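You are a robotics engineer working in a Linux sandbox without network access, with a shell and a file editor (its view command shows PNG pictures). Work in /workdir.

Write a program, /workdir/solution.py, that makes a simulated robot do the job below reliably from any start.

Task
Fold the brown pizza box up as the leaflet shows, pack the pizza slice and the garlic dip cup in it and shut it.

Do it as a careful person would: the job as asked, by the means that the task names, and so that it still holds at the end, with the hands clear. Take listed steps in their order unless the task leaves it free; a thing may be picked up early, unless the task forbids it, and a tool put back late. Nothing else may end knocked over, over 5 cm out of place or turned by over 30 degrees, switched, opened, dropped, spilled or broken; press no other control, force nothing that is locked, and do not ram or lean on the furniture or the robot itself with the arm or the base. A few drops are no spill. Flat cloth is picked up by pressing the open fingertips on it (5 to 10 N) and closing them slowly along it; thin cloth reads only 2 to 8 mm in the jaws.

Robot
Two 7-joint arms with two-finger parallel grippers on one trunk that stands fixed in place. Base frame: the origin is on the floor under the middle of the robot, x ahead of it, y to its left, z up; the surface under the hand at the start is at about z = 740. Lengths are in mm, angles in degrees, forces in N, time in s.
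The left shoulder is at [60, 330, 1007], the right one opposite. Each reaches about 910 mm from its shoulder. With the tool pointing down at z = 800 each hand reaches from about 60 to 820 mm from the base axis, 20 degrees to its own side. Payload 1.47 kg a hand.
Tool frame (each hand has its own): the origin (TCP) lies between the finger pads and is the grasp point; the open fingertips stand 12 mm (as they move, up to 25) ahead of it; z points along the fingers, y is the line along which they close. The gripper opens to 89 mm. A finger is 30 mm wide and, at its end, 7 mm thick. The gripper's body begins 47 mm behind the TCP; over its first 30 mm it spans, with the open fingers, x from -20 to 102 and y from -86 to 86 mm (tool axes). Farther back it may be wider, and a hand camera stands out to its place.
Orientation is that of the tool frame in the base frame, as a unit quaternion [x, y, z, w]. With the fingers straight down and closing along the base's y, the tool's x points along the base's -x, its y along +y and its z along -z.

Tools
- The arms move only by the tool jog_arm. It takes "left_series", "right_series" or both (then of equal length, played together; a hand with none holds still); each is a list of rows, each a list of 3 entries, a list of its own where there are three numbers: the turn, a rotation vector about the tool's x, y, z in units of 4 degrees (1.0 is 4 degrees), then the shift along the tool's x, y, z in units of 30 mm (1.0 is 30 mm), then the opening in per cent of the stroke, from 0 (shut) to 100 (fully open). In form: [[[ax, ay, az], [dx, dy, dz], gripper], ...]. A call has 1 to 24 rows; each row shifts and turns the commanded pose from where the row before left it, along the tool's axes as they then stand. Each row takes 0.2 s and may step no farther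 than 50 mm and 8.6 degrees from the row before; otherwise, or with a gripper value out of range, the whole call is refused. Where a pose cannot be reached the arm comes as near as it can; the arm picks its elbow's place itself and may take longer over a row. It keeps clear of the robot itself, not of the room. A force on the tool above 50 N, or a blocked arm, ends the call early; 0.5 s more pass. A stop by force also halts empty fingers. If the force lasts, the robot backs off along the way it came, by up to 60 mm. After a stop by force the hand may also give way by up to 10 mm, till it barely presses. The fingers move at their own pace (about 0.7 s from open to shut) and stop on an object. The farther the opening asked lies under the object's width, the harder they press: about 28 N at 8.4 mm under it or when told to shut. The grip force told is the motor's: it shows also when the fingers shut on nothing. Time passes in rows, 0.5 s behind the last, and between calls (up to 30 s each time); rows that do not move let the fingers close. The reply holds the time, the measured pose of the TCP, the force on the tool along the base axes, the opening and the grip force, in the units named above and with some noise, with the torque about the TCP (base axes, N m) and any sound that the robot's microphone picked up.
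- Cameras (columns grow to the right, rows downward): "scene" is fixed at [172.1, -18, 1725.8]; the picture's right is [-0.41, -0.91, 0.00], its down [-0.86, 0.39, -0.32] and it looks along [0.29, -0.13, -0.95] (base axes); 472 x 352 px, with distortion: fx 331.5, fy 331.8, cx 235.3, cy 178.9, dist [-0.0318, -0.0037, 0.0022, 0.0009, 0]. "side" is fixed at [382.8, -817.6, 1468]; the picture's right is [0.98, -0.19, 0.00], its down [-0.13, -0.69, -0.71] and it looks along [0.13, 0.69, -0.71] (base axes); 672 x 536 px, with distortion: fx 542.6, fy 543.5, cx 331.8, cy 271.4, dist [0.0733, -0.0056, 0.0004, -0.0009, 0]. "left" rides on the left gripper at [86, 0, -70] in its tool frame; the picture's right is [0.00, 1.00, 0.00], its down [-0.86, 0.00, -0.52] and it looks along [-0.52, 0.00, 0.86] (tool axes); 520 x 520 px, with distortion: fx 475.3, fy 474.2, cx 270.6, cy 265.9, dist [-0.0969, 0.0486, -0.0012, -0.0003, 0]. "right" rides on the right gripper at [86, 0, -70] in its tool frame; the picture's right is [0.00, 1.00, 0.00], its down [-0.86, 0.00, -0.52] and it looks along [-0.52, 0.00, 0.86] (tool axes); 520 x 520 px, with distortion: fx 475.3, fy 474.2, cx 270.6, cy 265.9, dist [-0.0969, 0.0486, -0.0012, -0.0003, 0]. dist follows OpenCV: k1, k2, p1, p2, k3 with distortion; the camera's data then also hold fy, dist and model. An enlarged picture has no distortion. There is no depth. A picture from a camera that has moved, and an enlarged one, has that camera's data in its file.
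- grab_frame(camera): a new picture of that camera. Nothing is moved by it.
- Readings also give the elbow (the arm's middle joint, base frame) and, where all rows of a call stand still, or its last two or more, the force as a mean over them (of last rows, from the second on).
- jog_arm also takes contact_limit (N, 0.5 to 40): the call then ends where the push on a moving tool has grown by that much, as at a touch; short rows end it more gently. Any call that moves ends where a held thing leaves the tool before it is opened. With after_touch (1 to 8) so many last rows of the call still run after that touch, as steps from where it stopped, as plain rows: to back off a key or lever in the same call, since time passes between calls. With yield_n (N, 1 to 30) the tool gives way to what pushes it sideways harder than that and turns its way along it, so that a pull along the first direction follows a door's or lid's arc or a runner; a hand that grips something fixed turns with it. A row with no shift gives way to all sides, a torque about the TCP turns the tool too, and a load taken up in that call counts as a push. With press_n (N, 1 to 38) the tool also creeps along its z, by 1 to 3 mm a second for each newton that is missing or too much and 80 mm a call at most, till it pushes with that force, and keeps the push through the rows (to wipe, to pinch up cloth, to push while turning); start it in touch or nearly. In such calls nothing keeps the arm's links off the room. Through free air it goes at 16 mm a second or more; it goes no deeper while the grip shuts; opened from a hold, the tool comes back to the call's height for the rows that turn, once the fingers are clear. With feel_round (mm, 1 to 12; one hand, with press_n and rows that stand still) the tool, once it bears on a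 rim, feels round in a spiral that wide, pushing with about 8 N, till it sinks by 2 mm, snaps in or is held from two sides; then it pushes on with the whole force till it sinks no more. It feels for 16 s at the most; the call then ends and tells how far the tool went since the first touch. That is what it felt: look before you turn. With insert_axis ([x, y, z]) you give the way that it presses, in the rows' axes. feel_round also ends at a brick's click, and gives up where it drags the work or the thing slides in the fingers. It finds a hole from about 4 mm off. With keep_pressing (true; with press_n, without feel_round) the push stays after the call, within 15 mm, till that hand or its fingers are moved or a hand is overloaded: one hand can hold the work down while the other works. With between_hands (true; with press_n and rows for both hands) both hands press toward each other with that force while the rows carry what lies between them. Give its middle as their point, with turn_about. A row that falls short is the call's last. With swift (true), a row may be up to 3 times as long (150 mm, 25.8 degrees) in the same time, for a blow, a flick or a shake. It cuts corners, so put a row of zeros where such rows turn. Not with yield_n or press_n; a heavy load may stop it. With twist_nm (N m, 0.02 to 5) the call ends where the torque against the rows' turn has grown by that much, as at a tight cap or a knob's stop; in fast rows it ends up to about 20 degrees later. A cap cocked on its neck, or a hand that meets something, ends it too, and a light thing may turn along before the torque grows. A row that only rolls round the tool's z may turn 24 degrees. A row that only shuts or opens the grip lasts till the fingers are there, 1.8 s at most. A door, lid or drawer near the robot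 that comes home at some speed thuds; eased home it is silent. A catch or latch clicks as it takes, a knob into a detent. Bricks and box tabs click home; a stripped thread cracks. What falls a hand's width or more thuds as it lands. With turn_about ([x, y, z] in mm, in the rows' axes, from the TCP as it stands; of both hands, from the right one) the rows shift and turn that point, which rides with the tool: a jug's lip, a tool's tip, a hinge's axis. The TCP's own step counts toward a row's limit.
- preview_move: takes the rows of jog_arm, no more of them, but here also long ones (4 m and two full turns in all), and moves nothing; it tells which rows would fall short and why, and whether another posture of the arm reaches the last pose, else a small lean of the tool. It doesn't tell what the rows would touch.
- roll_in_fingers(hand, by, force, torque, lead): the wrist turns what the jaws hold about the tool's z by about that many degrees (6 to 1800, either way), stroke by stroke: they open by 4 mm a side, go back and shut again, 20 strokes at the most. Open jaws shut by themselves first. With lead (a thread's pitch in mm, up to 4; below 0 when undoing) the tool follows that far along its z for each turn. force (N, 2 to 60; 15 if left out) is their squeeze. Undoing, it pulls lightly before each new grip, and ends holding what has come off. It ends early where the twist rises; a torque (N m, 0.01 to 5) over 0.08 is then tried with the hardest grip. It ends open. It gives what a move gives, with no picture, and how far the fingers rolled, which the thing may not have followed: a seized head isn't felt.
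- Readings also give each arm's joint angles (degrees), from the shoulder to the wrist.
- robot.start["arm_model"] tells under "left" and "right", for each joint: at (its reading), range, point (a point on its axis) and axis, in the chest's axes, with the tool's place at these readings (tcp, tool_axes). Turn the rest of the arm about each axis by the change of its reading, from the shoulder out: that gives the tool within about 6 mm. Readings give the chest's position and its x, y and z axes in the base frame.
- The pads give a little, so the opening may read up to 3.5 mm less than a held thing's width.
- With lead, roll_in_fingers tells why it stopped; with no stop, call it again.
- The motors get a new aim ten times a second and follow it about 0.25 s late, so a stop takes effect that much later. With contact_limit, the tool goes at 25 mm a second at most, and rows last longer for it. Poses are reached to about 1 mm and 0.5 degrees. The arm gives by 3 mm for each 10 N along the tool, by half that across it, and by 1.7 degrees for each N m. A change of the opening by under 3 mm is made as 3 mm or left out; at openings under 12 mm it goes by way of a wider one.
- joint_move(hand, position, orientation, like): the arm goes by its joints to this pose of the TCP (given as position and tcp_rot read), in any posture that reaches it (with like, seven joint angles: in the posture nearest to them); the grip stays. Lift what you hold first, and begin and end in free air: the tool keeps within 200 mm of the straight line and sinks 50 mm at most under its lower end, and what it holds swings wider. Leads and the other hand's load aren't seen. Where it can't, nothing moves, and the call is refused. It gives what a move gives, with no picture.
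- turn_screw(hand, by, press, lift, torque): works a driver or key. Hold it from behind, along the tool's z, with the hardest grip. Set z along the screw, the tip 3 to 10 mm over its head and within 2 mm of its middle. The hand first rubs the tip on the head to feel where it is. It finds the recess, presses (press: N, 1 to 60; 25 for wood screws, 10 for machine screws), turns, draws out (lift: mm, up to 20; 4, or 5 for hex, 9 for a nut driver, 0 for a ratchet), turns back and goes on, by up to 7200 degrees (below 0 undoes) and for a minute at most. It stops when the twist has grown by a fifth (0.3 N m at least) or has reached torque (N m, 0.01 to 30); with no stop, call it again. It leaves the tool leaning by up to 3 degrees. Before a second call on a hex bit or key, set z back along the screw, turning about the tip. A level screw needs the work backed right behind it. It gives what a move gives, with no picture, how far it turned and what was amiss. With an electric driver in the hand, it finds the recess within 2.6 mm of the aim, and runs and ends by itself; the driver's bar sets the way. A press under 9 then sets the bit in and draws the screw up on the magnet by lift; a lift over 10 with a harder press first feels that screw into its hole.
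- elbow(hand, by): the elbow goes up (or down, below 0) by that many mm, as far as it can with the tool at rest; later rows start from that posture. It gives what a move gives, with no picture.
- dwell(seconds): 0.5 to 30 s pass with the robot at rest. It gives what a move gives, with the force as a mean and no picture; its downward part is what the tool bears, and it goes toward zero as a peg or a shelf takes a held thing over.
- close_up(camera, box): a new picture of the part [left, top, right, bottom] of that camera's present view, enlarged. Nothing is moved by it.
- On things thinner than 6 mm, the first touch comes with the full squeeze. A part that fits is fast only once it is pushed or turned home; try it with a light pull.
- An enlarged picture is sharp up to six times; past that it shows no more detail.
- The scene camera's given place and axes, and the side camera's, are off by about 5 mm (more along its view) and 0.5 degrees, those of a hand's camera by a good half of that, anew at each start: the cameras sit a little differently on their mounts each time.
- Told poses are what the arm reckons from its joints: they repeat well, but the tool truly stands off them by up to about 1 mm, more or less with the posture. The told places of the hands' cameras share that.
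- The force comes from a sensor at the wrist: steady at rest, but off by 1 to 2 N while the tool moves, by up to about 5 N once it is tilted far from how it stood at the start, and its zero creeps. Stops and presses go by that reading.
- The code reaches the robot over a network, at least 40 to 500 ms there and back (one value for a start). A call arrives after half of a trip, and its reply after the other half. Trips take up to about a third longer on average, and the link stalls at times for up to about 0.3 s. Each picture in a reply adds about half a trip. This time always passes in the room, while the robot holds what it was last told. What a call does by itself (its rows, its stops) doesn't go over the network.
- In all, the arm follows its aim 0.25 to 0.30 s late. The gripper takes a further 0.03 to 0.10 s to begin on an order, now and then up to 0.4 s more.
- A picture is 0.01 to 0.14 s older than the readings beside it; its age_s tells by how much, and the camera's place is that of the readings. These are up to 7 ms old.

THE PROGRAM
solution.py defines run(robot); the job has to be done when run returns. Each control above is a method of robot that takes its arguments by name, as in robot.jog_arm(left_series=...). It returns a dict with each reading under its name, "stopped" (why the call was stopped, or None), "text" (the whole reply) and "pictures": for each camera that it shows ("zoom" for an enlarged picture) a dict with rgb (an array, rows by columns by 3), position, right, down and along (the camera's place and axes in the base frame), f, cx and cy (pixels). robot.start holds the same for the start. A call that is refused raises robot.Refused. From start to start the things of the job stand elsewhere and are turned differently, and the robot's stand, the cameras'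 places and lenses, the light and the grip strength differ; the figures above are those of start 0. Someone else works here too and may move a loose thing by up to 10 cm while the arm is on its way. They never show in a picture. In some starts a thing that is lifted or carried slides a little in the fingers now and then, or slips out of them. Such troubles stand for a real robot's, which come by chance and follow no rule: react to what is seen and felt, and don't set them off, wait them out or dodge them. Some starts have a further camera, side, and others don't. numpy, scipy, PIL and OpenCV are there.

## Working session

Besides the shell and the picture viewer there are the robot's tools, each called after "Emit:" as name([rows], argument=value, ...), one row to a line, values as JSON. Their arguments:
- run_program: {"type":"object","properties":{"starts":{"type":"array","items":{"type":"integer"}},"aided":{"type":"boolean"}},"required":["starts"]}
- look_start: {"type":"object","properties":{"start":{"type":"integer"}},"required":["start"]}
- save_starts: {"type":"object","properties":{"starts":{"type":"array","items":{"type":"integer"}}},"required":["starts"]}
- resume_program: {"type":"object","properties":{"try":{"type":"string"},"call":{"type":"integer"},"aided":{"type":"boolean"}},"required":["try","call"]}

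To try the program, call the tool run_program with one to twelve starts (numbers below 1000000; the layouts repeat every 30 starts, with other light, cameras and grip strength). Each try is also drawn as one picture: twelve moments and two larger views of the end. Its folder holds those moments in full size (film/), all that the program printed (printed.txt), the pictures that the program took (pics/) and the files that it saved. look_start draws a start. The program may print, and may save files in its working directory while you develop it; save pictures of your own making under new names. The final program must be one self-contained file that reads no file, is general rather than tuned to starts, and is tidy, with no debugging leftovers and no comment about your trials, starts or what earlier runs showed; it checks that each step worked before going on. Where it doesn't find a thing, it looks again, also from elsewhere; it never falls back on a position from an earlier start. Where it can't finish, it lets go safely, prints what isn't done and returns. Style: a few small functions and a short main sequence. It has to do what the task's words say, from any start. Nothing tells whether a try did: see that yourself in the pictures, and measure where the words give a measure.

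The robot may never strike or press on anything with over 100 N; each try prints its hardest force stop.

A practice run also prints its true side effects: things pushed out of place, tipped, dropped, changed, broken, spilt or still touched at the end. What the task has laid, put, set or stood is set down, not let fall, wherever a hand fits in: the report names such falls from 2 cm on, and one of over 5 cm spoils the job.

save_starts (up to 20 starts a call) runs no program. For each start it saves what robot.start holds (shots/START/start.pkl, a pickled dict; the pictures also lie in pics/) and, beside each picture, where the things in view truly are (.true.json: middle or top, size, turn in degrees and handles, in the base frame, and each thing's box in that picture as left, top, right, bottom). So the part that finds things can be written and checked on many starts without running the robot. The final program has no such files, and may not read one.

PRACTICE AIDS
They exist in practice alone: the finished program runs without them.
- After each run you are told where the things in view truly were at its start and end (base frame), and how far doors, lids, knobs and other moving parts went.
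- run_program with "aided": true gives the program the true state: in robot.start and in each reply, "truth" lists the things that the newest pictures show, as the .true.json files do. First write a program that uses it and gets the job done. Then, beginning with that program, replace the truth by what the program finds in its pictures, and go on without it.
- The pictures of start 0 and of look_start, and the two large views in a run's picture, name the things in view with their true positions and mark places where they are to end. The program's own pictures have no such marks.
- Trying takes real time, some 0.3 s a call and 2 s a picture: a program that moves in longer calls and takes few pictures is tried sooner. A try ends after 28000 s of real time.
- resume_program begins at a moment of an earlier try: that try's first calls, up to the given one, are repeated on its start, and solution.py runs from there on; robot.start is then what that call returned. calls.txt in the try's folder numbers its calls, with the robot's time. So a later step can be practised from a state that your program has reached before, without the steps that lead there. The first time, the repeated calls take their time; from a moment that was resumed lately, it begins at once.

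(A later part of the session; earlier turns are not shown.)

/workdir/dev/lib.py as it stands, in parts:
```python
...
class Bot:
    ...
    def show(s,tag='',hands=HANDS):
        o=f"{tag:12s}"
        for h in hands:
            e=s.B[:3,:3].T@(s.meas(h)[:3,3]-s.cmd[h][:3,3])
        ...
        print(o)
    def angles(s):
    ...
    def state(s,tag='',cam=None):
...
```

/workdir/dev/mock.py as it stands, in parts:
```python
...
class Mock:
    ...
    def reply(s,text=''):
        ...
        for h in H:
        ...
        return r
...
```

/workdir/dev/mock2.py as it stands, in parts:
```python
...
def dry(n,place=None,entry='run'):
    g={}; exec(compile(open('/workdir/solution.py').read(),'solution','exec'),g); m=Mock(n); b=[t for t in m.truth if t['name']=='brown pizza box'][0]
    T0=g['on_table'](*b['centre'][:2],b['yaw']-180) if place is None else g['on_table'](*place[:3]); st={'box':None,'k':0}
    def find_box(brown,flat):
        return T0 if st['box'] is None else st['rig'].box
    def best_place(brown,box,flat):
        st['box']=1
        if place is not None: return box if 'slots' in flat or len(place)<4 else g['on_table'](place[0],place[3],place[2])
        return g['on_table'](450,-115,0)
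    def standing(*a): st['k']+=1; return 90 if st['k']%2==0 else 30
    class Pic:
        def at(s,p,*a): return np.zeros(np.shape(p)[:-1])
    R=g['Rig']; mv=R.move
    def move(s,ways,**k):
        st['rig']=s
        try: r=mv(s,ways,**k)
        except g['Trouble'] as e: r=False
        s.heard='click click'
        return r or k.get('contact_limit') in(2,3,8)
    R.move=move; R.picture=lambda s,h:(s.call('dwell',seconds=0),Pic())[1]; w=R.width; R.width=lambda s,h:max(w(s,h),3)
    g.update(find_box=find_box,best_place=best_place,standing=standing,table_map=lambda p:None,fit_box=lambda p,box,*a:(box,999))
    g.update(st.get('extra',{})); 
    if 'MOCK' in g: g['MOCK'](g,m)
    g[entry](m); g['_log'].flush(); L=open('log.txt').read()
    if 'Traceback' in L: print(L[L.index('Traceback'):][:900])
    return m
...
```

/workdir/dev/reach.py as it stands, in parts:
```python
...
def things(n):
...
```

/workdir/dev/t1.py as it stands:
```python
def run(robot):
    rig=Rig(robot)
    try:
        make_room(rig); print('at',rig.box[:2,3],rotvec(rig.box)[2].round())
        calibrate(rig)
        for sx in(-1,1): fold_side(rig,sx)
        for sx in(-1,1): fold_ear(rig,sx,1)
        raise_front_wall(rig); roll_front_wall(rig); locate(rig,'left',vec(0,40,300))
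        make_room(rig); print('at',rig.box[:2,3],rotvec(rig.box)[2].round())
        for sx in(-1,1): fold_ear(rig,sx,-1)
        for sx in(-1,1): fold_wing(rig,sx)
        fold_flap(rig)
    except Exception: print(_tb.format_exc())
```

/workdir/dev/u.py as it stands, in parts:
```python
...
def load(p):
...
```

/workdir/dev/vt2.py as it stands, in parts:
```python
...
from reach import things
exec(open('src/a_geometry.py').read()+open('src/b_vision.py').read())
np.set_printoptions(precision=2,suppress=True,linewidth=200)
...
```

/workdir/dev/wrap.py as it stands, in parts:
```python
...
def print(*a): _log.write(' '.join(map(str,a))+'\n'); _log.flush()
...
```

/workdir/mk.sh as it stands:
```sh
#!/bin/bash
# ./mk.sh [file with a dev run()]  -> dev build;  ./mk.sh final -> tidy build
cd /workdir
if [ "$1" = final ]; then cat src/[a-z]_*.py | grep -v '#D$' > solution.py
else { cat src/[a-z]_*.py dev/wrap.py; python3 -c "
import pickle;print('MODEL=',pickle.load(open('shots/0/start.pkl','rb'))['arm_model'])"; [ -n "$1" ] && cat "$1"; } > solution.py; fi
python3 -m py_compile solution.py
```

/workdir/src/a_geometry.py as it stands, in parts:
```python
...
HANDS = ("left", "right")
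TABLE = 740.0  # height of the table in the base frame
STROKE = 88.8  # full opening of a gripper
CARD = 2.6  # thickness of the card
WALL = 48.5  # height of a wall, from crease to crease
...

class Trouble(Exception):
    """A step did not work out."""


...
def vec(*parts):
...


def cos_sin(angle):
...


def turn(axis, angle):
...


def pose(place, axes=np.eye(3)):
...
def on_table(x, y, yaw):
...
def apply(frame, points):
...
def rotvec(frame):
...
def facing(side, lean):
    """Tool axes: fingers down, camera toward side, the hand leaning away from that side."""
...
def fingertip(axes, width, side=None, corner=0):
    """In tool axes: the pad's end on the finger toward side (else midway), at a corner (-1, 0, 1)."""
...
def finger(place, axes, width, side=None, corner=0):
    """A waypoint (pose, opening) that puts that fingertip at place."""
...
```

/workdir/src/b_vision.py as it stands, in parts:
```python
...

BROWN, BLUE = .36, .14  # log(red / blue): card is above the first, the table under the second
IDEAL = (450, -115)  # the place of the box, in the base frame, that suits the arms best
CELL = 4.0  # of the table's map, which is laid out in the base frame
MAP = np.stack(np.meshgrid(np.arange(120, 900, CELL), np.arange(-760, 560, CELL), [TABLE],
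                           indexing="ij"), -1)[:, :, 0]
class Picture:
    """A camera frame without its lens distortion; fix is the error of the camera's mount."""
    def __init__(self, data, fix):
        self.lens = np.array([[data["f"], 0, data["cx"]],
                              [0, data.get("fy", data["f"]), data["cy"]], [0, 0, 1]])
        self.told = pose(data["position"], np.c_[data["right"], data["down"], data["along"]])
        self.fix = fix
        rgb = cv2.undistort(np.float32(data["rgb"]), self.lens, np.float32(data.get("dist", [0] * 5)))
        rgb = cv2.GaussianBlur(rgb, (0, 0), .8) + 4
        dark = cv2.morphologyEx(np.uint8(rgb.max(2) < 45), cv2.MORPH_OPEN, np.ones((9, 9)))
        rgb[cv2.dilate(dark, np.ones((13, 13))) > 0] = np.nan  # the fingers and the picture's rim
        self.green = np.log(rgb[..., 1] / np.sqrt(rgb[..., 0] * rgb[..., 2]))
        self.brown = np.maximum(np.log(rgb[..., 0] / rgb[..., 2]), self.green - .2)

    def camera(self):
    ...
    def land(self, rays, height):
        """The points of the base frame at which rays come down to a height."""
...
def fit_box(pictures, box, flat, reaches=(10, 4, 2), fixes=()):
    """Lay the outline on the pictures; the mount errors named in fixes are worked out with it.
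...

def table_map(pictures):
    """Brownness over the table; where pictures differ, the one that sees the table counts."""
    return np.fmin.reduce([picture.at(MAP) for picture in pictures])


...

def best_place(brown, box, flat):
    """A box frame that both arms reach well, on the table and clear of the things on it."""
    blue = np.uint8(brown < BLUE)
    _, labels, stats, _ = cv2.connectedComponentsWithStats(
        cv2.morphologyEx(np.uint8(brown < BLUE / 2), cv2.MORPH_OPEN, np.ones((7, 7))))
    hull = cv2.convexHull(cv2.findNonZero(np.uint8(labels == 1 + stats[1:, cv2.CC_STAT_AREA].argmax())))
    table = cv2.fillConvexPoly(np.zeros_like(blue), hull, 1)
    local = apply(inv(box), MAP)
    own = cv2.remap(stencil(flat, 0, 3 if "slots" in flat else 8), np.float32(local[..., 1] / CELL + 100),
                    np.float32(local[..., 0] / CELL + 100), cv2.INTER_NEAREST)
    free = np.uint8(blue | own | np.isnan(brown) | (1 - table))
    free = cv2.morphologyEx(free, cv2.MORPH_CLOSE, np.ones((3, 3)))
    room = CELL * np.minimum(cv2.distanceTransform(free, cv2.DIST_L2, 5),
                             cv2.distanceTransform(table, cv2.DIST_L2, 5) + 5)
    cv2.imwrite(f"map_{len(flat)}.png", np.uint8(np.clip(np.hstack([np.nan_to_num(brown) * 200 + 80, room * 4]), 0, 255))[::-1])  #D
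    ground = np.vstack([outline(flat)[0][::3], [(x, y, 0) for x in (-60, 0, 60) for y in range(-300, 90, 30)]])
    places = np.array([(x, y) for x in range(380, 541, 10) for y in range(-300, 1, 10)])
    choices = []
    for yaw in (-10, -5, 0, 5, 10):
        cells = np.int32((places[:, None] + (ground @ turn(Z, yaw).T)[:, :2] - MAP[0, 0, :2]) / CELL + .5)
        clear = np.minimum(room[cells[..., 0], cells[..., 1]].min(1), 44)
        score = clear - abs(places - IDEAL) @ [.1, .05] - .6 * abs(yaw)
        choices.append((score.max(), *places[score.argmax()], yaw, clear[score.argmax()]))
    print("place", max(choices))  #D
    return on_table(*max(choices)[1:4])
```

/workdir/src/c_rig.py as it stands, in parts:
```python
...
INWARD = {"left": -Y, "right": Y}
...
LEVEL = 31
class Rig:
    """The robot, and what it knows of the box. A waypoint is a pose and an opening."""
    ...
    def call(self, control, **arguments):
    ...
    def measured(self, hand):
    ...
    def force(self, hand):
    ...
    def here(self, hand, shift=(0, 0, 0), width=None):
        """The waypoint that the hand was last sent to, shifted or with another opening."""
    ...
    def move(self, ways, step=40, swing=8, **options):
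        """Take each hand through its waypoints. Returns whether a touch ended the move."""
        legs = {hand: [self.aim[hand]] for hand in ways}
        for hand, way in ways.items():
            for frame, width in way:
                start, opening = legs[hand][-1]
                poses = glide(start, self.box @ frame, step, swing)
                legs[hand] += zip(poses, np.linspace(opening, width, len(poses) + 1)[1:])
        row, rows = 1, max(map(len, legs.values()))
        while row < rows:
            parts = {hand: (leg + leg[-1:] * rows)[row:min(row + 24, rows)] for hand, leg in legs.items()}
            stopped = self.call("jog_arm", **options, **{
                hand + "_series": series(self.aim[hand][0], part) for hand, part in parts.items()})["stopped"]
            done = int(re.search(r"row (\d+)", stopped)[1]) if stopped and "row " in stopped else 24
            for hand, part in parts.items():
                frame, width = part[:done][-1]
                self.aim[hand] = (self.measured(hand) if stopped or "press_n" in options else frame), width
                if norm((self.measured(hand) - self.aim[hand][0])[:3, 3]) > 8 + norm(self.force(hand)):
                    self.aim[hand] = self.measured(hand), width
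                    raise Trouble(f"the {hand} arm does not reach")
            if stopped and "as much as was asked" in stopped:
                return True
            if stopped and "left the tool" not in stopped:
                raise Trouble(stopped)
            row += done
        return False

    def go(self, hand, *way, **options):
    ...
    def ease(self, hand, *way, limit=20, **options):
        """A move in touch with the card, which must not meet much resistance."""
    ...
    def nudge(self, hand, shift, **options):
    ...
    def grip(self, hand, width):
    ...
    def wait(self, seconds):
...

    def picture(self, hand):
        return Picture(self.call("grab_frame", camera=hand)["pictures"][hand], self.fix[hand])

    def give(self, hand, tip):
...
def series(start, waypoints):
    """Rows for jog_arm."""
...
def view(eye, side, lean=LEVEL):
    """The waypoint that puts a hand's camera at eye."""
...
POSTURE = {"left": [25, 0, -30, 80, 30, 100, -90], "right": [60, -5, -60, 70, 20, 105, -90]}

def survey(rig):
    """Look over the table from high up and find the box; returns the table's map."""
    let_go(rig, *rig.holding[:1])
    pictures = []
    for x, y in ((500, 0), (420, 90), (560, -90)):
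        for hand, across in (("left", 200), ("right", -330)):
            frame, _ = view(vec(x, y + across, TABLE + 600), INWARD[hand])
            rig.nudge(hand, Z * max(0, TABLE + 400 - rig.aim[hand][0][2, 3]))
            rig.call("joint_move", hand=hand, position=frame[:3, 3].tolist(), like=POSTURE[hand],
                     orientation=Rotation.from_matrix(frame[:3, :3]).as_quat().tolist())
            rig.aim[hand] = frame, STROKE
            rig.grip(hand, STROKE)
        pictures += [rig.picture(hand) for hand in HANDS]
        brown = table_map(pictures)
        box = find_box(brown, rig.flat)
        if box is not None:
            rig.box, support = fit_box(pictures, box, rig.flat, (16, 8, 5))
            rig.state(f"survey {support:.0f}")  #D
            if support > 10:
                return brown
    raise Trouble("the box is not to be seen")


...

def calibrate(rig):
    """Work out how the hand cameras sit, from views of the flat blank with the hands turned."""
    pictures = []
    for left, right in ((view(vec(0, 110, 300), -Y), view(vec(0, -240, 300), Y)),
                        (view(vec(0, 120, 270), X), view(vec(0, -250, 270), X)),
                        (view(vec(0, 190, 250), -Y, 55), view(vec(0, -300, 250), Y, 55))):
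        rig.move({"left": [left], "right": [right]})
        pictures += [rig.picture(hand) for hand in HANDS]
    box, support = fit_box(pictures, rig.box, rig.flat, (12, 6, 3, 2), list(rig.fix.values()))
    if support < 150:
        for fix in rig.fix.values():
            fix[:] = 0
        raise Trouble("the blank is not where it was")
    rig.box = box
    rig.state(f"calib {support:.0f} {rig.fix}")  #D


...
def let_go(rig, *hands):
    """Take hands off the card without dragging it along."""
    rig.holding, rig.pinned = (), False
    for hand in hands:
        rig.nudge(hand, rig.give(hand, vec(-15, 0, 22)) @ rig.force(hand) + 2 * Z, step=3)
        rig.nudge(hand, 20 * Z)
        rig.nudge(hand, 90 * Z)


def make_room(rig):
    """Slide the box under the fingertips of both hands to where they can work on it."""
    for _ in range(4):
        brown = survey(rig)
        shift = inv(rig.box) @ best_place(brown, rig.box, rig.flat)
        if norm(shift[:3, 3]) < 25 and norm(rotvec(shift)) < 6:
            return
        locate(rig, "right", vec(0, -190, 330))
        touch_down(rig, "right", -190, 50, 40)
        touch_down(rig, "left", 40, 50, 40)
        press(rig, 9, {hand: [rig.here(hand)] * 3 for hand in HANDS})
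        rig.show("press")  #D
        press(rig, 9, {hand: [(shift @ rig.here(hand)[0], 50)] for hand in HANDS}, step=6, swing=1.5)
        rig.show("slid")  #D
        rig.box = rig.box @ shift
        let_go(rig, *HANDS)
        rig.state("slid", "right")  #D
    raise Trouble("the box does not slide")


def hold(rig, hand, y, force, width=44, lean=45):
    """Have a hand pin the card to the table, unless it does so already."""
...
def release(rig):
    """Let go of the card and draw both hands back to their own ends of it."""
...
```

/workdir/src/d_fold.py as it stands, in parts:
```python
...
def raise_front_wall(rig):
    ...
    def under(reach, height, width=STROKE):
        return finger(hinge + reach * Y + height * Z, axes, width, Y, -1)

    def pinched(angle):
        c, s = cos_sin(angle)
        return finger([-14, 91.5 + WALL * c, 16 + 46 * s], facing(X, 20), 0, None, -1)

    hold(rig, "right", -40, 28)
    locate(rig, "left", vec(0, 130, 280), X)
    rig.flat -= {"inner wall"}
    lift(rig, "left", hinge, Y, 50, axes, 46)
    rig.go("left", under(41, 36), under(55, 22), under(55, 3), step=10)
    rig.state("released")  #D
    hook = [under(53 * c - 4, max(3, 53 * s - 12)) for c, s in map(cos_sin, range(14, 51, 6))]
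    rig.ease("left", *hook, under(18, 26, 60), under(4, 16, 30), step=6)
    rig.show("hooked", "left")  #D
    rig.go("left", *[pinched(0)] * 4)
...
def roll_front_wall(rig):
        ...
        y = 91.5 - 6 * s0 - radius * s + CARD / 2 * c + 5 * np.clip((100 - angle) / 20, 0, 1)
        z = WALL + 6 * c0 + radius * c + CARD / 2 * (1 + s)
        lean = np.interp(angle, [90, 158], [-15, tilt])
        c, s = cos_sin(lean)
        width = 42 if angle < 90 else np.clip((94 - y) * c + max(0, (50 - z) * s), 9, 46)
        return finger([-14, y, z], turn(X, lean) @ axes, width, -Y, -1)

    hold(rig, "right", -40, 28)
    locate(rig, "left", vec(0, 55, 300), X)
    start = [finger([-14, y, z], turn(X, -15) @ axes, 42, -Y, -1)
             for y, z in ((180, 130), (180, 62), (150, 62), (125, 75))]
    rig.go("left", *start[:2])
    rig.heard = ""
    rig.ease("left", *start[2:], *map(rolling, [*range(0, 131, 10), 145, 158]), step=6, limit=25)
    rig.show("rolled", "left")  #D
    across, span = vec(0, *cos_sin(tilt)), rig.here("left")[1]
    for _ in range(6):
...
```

```bash
cd /workdir; cat > /tmp/lf.py <<'E'
import sys;sys.path.insert(0,'dev')
from reach import things
import numpy as np
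for n in range(30):
    T=things(n); L=[t for k,t in T.items() if 'leaf' in k or 'instr' in k]
    if not L: print(n,'no leaflet',); continue
    L=L[0]; a=np.radians(L['yaw']); R=np.array([[np.cos(a),-np.sin(a)],[np.sin(a),np.cos(a)]]); o=f"{n:2d} L{L['centre'][:2]} {L['yaw']}"
    for k in('pizza slice','garlic dip cup'):
        p=(np.array(T[k]['centre'][:2])-L['centre'][:2])@R; d=np.maximum(abs(p)-np.array(L['size'][:2])/2,0); o+=f" {k[:3]} {p.round()} d={np.hypot(*d):.0f}"
    b=T['brown pizza box']; o+=f" box {b['centre'][:2]} {(b['yaw'])%360-180}"
    print(o.replace('.0','').replace('.',''))
print(L)
E
python3 /tmp/lf.py 2>&1 | sed -E 's/  +/ /g'
```

```text
0 no leaflet
1 no leaflet
2 no leaflet
3 no leaflet
4 no leaflet
 5 L[864, -288] -94 piz [-344 -186] d=161 gar [-333 -481] d=404 box [492, -248] -7
6 no leaflet
 7 L[741, -91] -74 piz [-433 11] d=223 gar [-421 -170] d=224 box [405, 31] 26
8 no leaflet
9 no leaflet
10 no leaflet
11 no leaflet
12 no leaflet
13 L[728, -173] -72 piz [-387 -121] d=179 gar [-315 -207] d=152 box [369, -182] 2
14 no leaflet
15 L[711, -216] -77 piz [-430 -67] d=220 gar [-446 -204] d=260 box [414, -158] 3
16 no leaflet
17 L[788, -136] -89 piz [-352 -245] d=206 gar [-340 -408] d=338 box [489, -157] 11
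18 no leaflet
19 no leaflet
20 no leaflet
21 no leaflet
22 no leaflet
23 no leaflet
24 L[761, -124] -75 piz [-382 -249] d=230 gar [-379 -36] d=169 box [457, -84] -10
25 L[754, -290] -104 piz [-375 -258] d=231 gar [-285 -416] d=328 box [447, -214] -25
26 no leaflet
27 no leaflet
28 no leaflet
29 no leaflet
[]
```

```bash
cd /workdir; python3 - <<'E'
import re
def sub(f,a,b,n=1):
    s=open(f).read(); assert s.count(a)>=1,(f,a); open(f,'w').write(s.replace(a,b) if n==0 else s.replace(a,b,n))
V='src/b_vision.py'; R='src/c_rig.py'
sub(V,'''        self.green = np.log(rgb[..., 1] / np.sqrt(rgb[..., 0] * rgb[..., 2]))
        self.brown = np.maximum(np.log(rgb[..., 0] / rgb[..., 2]), self.green - .2)
''','''        self.brown = np.log(rgb[..., 0] / rgb[..., 2])
        self.green = np.log(rgb[..., 1] / np.sqrt(rgb[..., 0] * rgb[..., 2]))
        self.odd = self.unlike((-.5, .05))  # how far a colour is from the table's

    def unlike(self, brownness):
        """How far each pixel's colour is from the usual one in that range of brownness."""
        usual = (self.brown > brownness[0]) & (self.brown < brownness[1]) & (abs(self.green) < .12)
        if not usual.any():
            return 1 + 0 * self.brown
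        return np.hypot(self.brown - np.median(self.brown[usual]), self.green - np.median(self.green[usual]))
''')
sub(V,'''BROWN, BLUE = .36, .14  # log(red / blue): card is above the first, the table under the second
''','''BROWN, BLUE = .36, .14  # log(red / blue): card is above the first, the table under the second
ODD = .18  # colours farther apart than this belong to different things
''')
sub(V,'''def table_map(pictures):
    """Brownness over the table; where pictures differ, the one that sees the table counts."""
    return np.fmin.reduce([picture.at(MAP) for picture in pictures])
''','''def table_map(pictures, layer):
    """A colour measure over the table; where pictures differ, the one that sees the table counts."""
    return np.fmin.reduce([picture.at(MAP, layer) for picture in pictures])
''')
sub(V,'''def best_place(brown, box, flat):''','''def best_place(odd, box, flat):''')
sub(V,'''    blue = np.uint8(brown < BLUE)
    _, labels, stats, _ = cv2.connectedComponentsWithStats(
        cv2.morphologyEx(np.uint8(brown < BLUE / 2), cv2.MORPH_OPEN, np.ones((7, 7))))
''','''    blue = np.uint8(odd < ODD)
    _, labels, stats, _ = cv2.connectedComponentsWithStats(cv2.morphologyEx(blue, cv2.MORPH_OPEN, np.ones((7, 7))))
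''')
sub(V,'np.isnan(brown) | (1','np.isnan(odd) | (1')
sub(V,'np.nan_to_num(brown) * 200 + 80','np.nan_to_num(odd) * 300')
open(V,'a').write('''

def find_food(picture, name, in_box=False):
    """The frame under a food's middle, with x along its length, or None."""
    length, width, height = FOOD[name]["size"]
    height += TABLE + CARD * in_box
    mask = picture.unlike((BROWN, 1)) > ODD if in_box else picture.odd > ODD
    mask &= picture.brown > BROWN if name == "pizza slice" else picture.brown < BROWN
    mask = cv2.morphologyEx(np.uint8(mask), cv2.MORPH_OPEN, np.ones((5, 5)))
    for contour in cv2.findContours(mask, cv2.RETR_LIST, cv2.CHAIN_APPROX_NONE)[0]:
        rays = np.c_[contour[:, 0], np.ones(len(contour))] @ inv(picture.lens).T
        rim = np.float32(picture.land(rays, height)[:, :2])
        middle, sides, yaw = cv2.minAreaRect(rim)
        extra = np.sort(sides) - (width, length)
        if extra.max() > -20 and extra.max() < 40: print("  blob", name, np.round(middle), extra, cv2.contourArea(rim, True) / np.prod(sides))  #D
        if -7 < extra.min() and extra.max() < 20 and cv2.contourArea(rim) > .65 * np.prod(sides):
            return on_table(*middle, yaw + 90 * (sides[1] > sides[0]))
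    return None
''')
sub('src/a_geometry.py','''

class Trouble''','''
# Length, width and height; where each goes in the box, and which way the hand then faces.
FOOD = {
    "pizza slice": {"size": (110, 54, 20), "place": (-32, -6), "azimuth": -90, "opening": 51},
    "dip cup": {"size": (48, 48, 24), "place": (36, -6), "azimuth": 0, "opening": 44},
}


class Trouble''')
sub(R,'''            stopped = self.call("jog_arm", **options, **{
                hand + "_series": series(self.aim[hand][0], part) for hand, part in parts.items()})["stopped"]
''','''            reply = self.call("jog_arm", **options, **{
                hand + "_series": series(self.aim[hand][0], part) for hand, part in parts.items()})
            stopped = reply["stopped"]
''')
sub(R,'''                if norm((self.measured(hand) - self.aim[hand][0])[:3, 3]) > 8 + norm(self.force(hand)):
''','''                if "out of reach" in reply["text"] and norm((self.measured(hand) - frame)[:3, 3]) > 8:
''')
sub(R,'''    def picture(self, hand):
        return Picture(self.call("grab_frame", camera=hand)["pictures"][hand], self.fix[hand])
''','''    def settle(self, hand):
        """In free air the hand is where it was sent: reckon on from there."""
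        self.aim[hand] = self.measured(hand), self.aim[hand][1]

    def picture(self, hand):
        data = self.call("grab_frame", camera=hand)["pictures"][hand]
        self.settle(hand)
        return Picture(data, self.fix[hand])
''')
s=open(R).read(); a=s.index('def survey'); b=s.index('def calibrate')
s=s[:a]+'''def go_high(rig, hand, x=500, y=0):
    """Take a hand straight up, then by its joints to a lookout, in the arm's usual posture."""
    frame, _ = view(vec(x, y + (200 if hand == "left" else -330), TABLE + 600), INWARD[hand])
    rig.nudge(hand, Z * max(0, TABLE + 380 - rig.aim[hand][0][2, 3]))
    rig.call("joint_move", hand=hand, position=frame[:3, 3].tolist(), like=POSTURE[hand],
             orientation=Rotation.from_matrix(frame[:3, :3]).as_quat().tolist())
    rig.aim[hand] = frame, rig.aim[hand][1]
    rig.grip(hand, STROKE)


def survey(rig):
    """Look over the table from high up and find the box; returns the pictures."""
    let_go(rig, *rig.holding[:1])
    pictures = []
    for x, y in ((500, 0), (420, 90), (560, -90)):
        for hand in HANDS:
            go_high(rig, hand, x, y)
        pictures += [rig.picture(hand) for hand in HANDS]
        box = find_box(table_map(pictures, "brown"), rig.flat)
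        if box is not None:
            rig.box, support = fit_box(pictures, box, rig.flat, (16, 8, 5))
            rig.state(f"survey {support:.0f}")  #D
            if support > 10:
                return pictures
    raise Trouble("the box is not to be seen")


def locate(rig, hand, eye, side=None, lean=LEVEL):
    """Look down from eye and correct the box frame; returns the picture."""
    if rig.reading[hand + "_joint angles"][5] < 0:  # the wrist has flipped over
        print("   flipped", hand)  #D
        go_high(rig, hand)
    for shift in (0 * Z, 50 * Z):
        rig.go(hand, view(eye + shift, INWARD[hand] if side is None else side, lean))
        picture = rig.picture(hand)
        box, support = fit_box([picture], rig.box, rig.flat)
        if support > 6:
            rig.box, rig.pinned = box, bool(rig.holding)
        rig.state(f"{'locate' if support > 6 else 'MISSED'} {support:.0f}")  #D
        if support > 6 or rig.pinned:
            return picture
    raise Trouble("the box is not where it was")


'''+s[b:]
open(R,'w').write(s)
sub(R,'''(view(vec(0, 120, 270), X), view(vec(0, -250, 270), X)),''','''(view(vec(110, 120, 270), X, 8), view(vec(110, -230, 270), X, 8)),''')
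sub(R,'''        rig.nudge(hand, 20 * Z)
        rig.nudge(hand, 90 * Z)
''','''        rig.nudge(hand, 20 * Z)
        rig.settle(hand)
        rig.nudge(hand, 90 * Z)
''')
sub(R,'''    for _ in range(4):
        brown = survey(rig)
        shift = inv(rig.box) @ best_place(brown, rig.box, rig.flat)
        if norm(shift[:3, 3]) < 25 and norm(rotvec(shift)) < 6:
            return
''','''    for attempt in range(7):
        odd = table_map(survey(rig), "odd")
        shift = inv(rig.box) @ best_place(odd, rig.box, rig.flat)
        if norm(shift[:3, 3]) < 16 + 3 * attempt and norm(rotvec(shift)) < 5:
            return
        travel = max(norm(apply(shift, y * Y) - y * Y) for y in (40, -190))
        share = min(1.3, 150 / travel)  # the card lags behind the fingers
        shift = pose(share * shift[:3, 3], turn(Z, share * rotvec(shift)[2]))
''')
D='src/d_fold.py'
sub(D,'''locate(rig, "left", vec(0, 130, 280), X)''','''locate(rig, "left", vec(70, 130, 280), X, 16)''')
sub(D,'''locate(rig, "left", vec(0, 55, 300), X)''','''locate(rig, "left", vec(70, 55, 300), X, 16)''')
open(D,'a').write('''

def along(angle):
    """The way from the back hinge to the lid's end, when that is raised by angle."""
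    c, s = cos_sin(angle)
    return vec(0, -c, s)


def on_lid(wall, lid, reach, flap=0, beyond=0):
    """A point on the outside, reach along the lid and beyond along the flap, at these fold angles."""
    return (vec(0, -91.5, CARD / 2) + WALL * along(wall) + reach * along(wall + lid)
            + beyond * along(wall + lid + flap) + CARD / 2 * along(wall + lid + flap - 90))


def raise_back_wall(rig):
    """Carry the lid upright by its flap, then let it lean back as far as its crease takes it."""
    def by_flap(wall, width=0, above=0):
        flap = np.interp(wall, [0, 50], [75, 50])
        place = on_lid(wall, 0, 172, flap, 15 + above) - CARD / 2 * along(wall + flap - 90)
        return finger(place, turn(X, 90 - wall - flap) @ facing(X, 5), width, None, -1)

    hold(rig, "left", 30, 15)
    locate(rig, "right", vec(0, -260, 320))
    rig.go("right", by_flap(0, 40, 70))
    rig.ease("right", by_flap(0, 40), limit=6)
    rig.grip("right", 0)
    rig.show("flap", "right")  #D
    if rig.width("right") < .5:
        raise Trouble("the flap is not between the fingers")
    rig.flat -= {"lid"}
    rig.ease("right", *map(by_flap, range(5, 91, 5)), step=14)
    rig.wait(4)
    rig.show("upright")  #D
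    if rig.width("right") < .5:
        raise Trouble("the flap has slipped out")
    rig.go("right", *map(by_flap, range(85, 49, -5)), step=20)
    rig.grip("right", 60)
    rig.go("right", by_flap(50, 60, 50))
    rig.nudge("right", vec(0, -90, 20))
    release(rig)
''')
open('src/e_pack.py','w').write('''

# ---------------------------------------------------------------- packing and shutting

SHOULDER = vec(60, 330, TABLE)  # the spot under the left one, in the base frame
CARRY = 62  # how high the food is lifted, to pass over the walls


def heading(azimuth):
    return vec(*cos_sin(azimuth), 0)


def seek(rig, name):
    """Look over the table for a food; returns its frame in the base frame."""
    for x, y in ((480, -40), (620, 60), (400, 130), (560, -200)):
        go_high(rig, "left", x, y)
        spot = find_food(rig.picture("left"), name)
        if spot is not None:
            return spot
    raise Trouble(f"the {name} is not to be seen")


def pick(rig, name):
    """Take a food from above and lift it; returns the hand's azimuth and lean."""
    spot, size = seek(rig, name), FOOD[name]["size"]
    for _ in range(5):
        place, away = apply(inv(rig.box), spot[:3, 3]), (spot[:3, 3] - SHOULDER) @ rig.box[:3, :3]
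        outward = np.degrees(np.arctan2(away[1], away[0]))
        azimuth = outward - 20
        if size[0] > size[1]:
            azimuth = outward + (rotvec(inv(rig.box) @ spot)[2] - outward + 140) % 180 - 140
        rig.go("left", view(place + 260 * Z, heading(np.clip(azimuth, outward - 50, outward + 30))))
        seen = find_food(rig.picture("left"), name)
        last, spot = spot, seek(rig, name) if seen is None else seen
        rig.food(name, spot)  #D
        if seen is not None and norm((spot - last)[:3, 3]) < 3:
            break
    else:
        raise Trouble(f"the {name} does not keep still")
    axes = turn(np.cross(away, Z), np.clip((norm(away) - 680) / 4, 0, 25)) @ facing(heading(azimuth), 0)
    place, tip = apply(inv(rig.box), spot[:3, 3]), fingertip(axes, size[1])
    low = pose(place + (4 + 15 * abs(axes[2, 0]) + size[1] / 2 * abs(axes[2, 1])) * Z - axes @ tip, axes)
    rig.go("left", (pose(80 * Z) @ low, size[1] + 20))
    seen = find_food(rig.picture("left"), name)
    if seen is None or norm((seen - spot)[:3, 3]) > 12:
        raise Trouble(f"the {name} has moved")
    rig.go("left", (pose(28 * Z) @ low, size[1] + 20))
    rig.ease("left", (low, size[1] + 20), limit=4)
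    rig.grip("left", FOOD[name]["opening"])
    rig.wait(.5)
    rig.show(f"grip {rig.reading['left_grip_force']}", "left")  #D
    rig.nudge("left", CARRY * Z, step=12)
    rig.show(f"lift {rig.reading['left_grip_force']}", "left")  #D
    rig.picture("left")  #D
    return pose(place, turn(Z, azimuth)), low


def pack(rig, name):
    locate(rig, "left", vec(0, 20, 300))
    spot, low = pick(rig, name)
    goal = vec(*FOOD[name]["place"], CARD + .5)
    start, grasp = rotvec(spot)[2], inv(spot) @ low
    way = [pose(spot[:3, 3] + t * (goal - spot[:3, 3]) + CARRY * Z,
                turn(Z, start + t * (FOOD[name]["azimuth"] - start))) @ grasp for t in (1 / 3, 2 / 3, 1)]
    rig.go("left", *[(frame, FOOD[name]["opening"]) for frame in way], step=20, swing=6)
    rig.show(f"over {rig.reading['left_grip_force']}", "left")  #D
    rig.picture("left")  #D
    rig.ease("left", rig.here("left", -CARRY * Z), limit=6)
    rig.show(f"down {rig.reading['left_grip_force']}", "left")  #D
    rig.grip("left", FOOD[name]["size"][1] + 10)
    rig.nudge("left", 80 * Z, step=15)
    rig.food(name, find_food(locate(rig, "left", vec(0, 20, 300)), name, True))  #D


def shut(rig):
    """The right hand brings the lid over from behind; the left tucks the flap in and presses it home."""
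    def behind(wall, lid, reach, off=0):
        axes, out = facing(Y, 60 - lid / 5), along(wall + lid - 90)
        return finger(on_lid(wall, lid, reach) + out * (off + 15 * abs(axes[:, 0] @ out)), axes, 50)

    def stop(y, z):
        return finger([0, y, z], facing(-Y, 50), 50, None, 1)

    def tuck(lid, flap, beyond=23, off=0):
        return finger(on_lid(90, lid, 172, flap, beyond) + off * along(lid + flap), facing(-Y, 30), 50, None, 1)

    def on_top(lid, above=0):
        return finger(on_lid(90, lid, 160) + above * Z, facing(-Y, 35), 50, None, -1)

    locate(rig, "left", vec(0, 20, 300))
    rig.move({"left": [stop(135, 110), stop(105, 42)],
              "right": [finger([0, -350, 220], facing(Y, 30), 50), finger([0, -340, 60], facing(Y, 60), 50)]})
    rig.ease("left", stop(94, 42), limit=6)
    rig.go("right", behind(25, 0, 150, 10))
    rig.go("right", *[behind(wall, 0, 150) for wall in range(30, 86, 5)], step=20)
    rig.show("90")  #D
    rig.go("right", behind(88, 0, 50), step=15)
    rig.go("right", *[behind(90, lid, 50) for lid in range(10, 71, 5)], step=4)
    rig.show("70")  #D
    rig.nudge("left", 30 * Y)
    rig.go("left", tuck(68, 55, off=30), tuck(68, 55, off=10))
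    rig.go("left", *[tuck(70, flap) for flap in (70, 85, 100, 118)], step=4)
    rig.show("tuck")  #D
    for lid in (75, 79):
        rig.move({"left": [tuck(lid, 118, 21)], "right": [behind(90, lid + 2, 50)]}, step=4)
        rig.show(f"in{lid}")  #D
    rig.nudge("left", vec(0, 20, 8), step=5)
    rig.go("left", rig.here("left", vec(0, 10, 50)), on_top(76, 8))
    rig.show("out")  #D
    for lid in (83, 87, 90):
        rig.move({"left": [on_top(lid)], "right": [behind(90, lid + 2, 50)]}, step=4)
        rig.show(f"down{lid}")  #D
    rig.go("left", on_top(95), step=4, contact_limit=8)
    rig.nudge("left", -2 * Z)
    rig.wait(5)
    rig.show("top")  #D
    rig.nudge("left", 30 * Z, step=8)
    rig.nudge("right", 4 * Z)
    rig.nudge("right", vec(0, -20, 60))
    release(rig)
    rig.wait(10)
    rig.picture("left")  #D
    rig.state("end")  #D
''')
open('src/f_main.py','w').write('''

# ---------------------------------------------------------------- the job

STEPS = [
    ("make room", make_room), ("calibrate the cameras", calibrate),
    ("near side wall", fold_side, -1), ("far side wall", fold_side, 1),
    ("near front ear", fold_ear, -1, 1), ("far front ear", fold_ear, 1, 1),
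    ("front wall", raise_front_wall), ("inner wall", roll_front_wall), ("make room for the lid", make_room),
    ("near back ear", fold_ear, -1, -1), ("far back ear", fold_ear, 1, -1),
    ("near wing", fold_wing, -1), ("far wing", fold_wing, 1), ("lid flap", fold_flap),
    ("back wall", raise_back_wall),
    ("pack the slice", pack, "pizza slice"), ("pack the cup", pack, "dip cup"), ("shut the lid", shut),
]
''')
open('dev/wrap.py','a').write('''
def _food(s,name,spot):
    t=s.things.get('garlic dip cup' if 'cup' in name else name); o=''
    if t: o=f"true(box){apply(inv(s.box),t['centre'])} yaw{(t['yaw']+90-rotvec(s.box)[2])%180:.0f} tilt{t['tilt']}"
    if t and spot is not None: o+=f" err{(spot[:2,3]-t['centre'][:2])} {(rotvec(spot)[2]-t['yaw'])%180-90:.1f}"
    print(f"food #{s.n} {name} {'-' if spot is None else ''} {o}")
Rig.food=_food
def _save(s,k):
    print(f"STEP {k} {STEPS[k][0] if k<len(STEPS) else ''} #{s.n} t={s.reading['time_s']:.0f} at {s.box[:2,3]} {rotvec(s.box)[2]:.0f}")
    _pk.dump(dict(k=k,n=s.n,box=s.box.tolist(),flat=sorted(s.flat),fix={h:v.tolist() for h,v in s.fix.items()},holding=s.holding,pinned=s.pinned,aim={h:(v[0].tolist(),float(v[1])) for h,v in s.aim.items()}),open(f'st_{k:02d}.pkl','wb'))
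def _load(s,d):
    s.n=d['n']; s.box=np.array(d['box']); s.flat=set(d['flat']); s.fix={h:np.array(v) for h,v in d['fix'].items()}; s.holding=tuple(d['holding']); s.pinned=d['pinned']; s.aim={h:(np.array(v[0]),v[1]) for h,v in d['aim'].items()}; return d['k']
STATE=None; UNTIL=99
''')
open('dev/t1.py','w').write('''
def run(robot):
    rig=Rig(robot); k0=_load(rig,STATE) if STATE else 0
    try:
        for k in range(k0,min(UNTIL,len(STEPS))):
            _save(rig,k); STEPS[k][1](rig,*STEPS[k][2:])
        _save(rig,k+1)
    except Exception: print(_tb.format_exc())
''')
open('rs.sh','w').write('''#!/bin/bash
# ./rs.sh <run dir> <step> [until]: dev build that resumes at a step
cd /workdir; ./mk.sh ${T:-dev/t1.py}; python3 -c "
import pickle,sys;d=pickle.load(open('runs/$1/st_%02d.pkl'%$2,'rb'));open('solution.py','a').write('STATE=%r\\nUNTIL=${3:-99}\\n'%d);print('resume $1 call',d['n'])"
''')
E
chmod +x rs.sh; ./mk.sh dev/t1.py; sed -i 's/table_map=lambda p:None/table_map=lambda *p:None,find_food=find_food/; s/^    class Pic:/    def find_food(p,name,inside=False):\n        t=[t for t in m.truth if t["name"].endswith(name)][0]; return g["on_table"](*t["centre"][:2],t["yaw"]+90)\n    class Pic:/' dev/mock2.py; python3 dev/mock2.py 1 28 "(400,-120,0)" 2>&1 | cut -c1-700
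```

```text
1 calls 351 time 518 close {237: 10, 238: 2, 239: 2, 240: 3} short []
28 calls 377 time 556 close {263: 6, 264: 1, 265: 1, 266: 2} short []
(400,-120,0) calls 351 time 518 close {237: 11, 238: 3, 239: 1, 240: 2} short []
```

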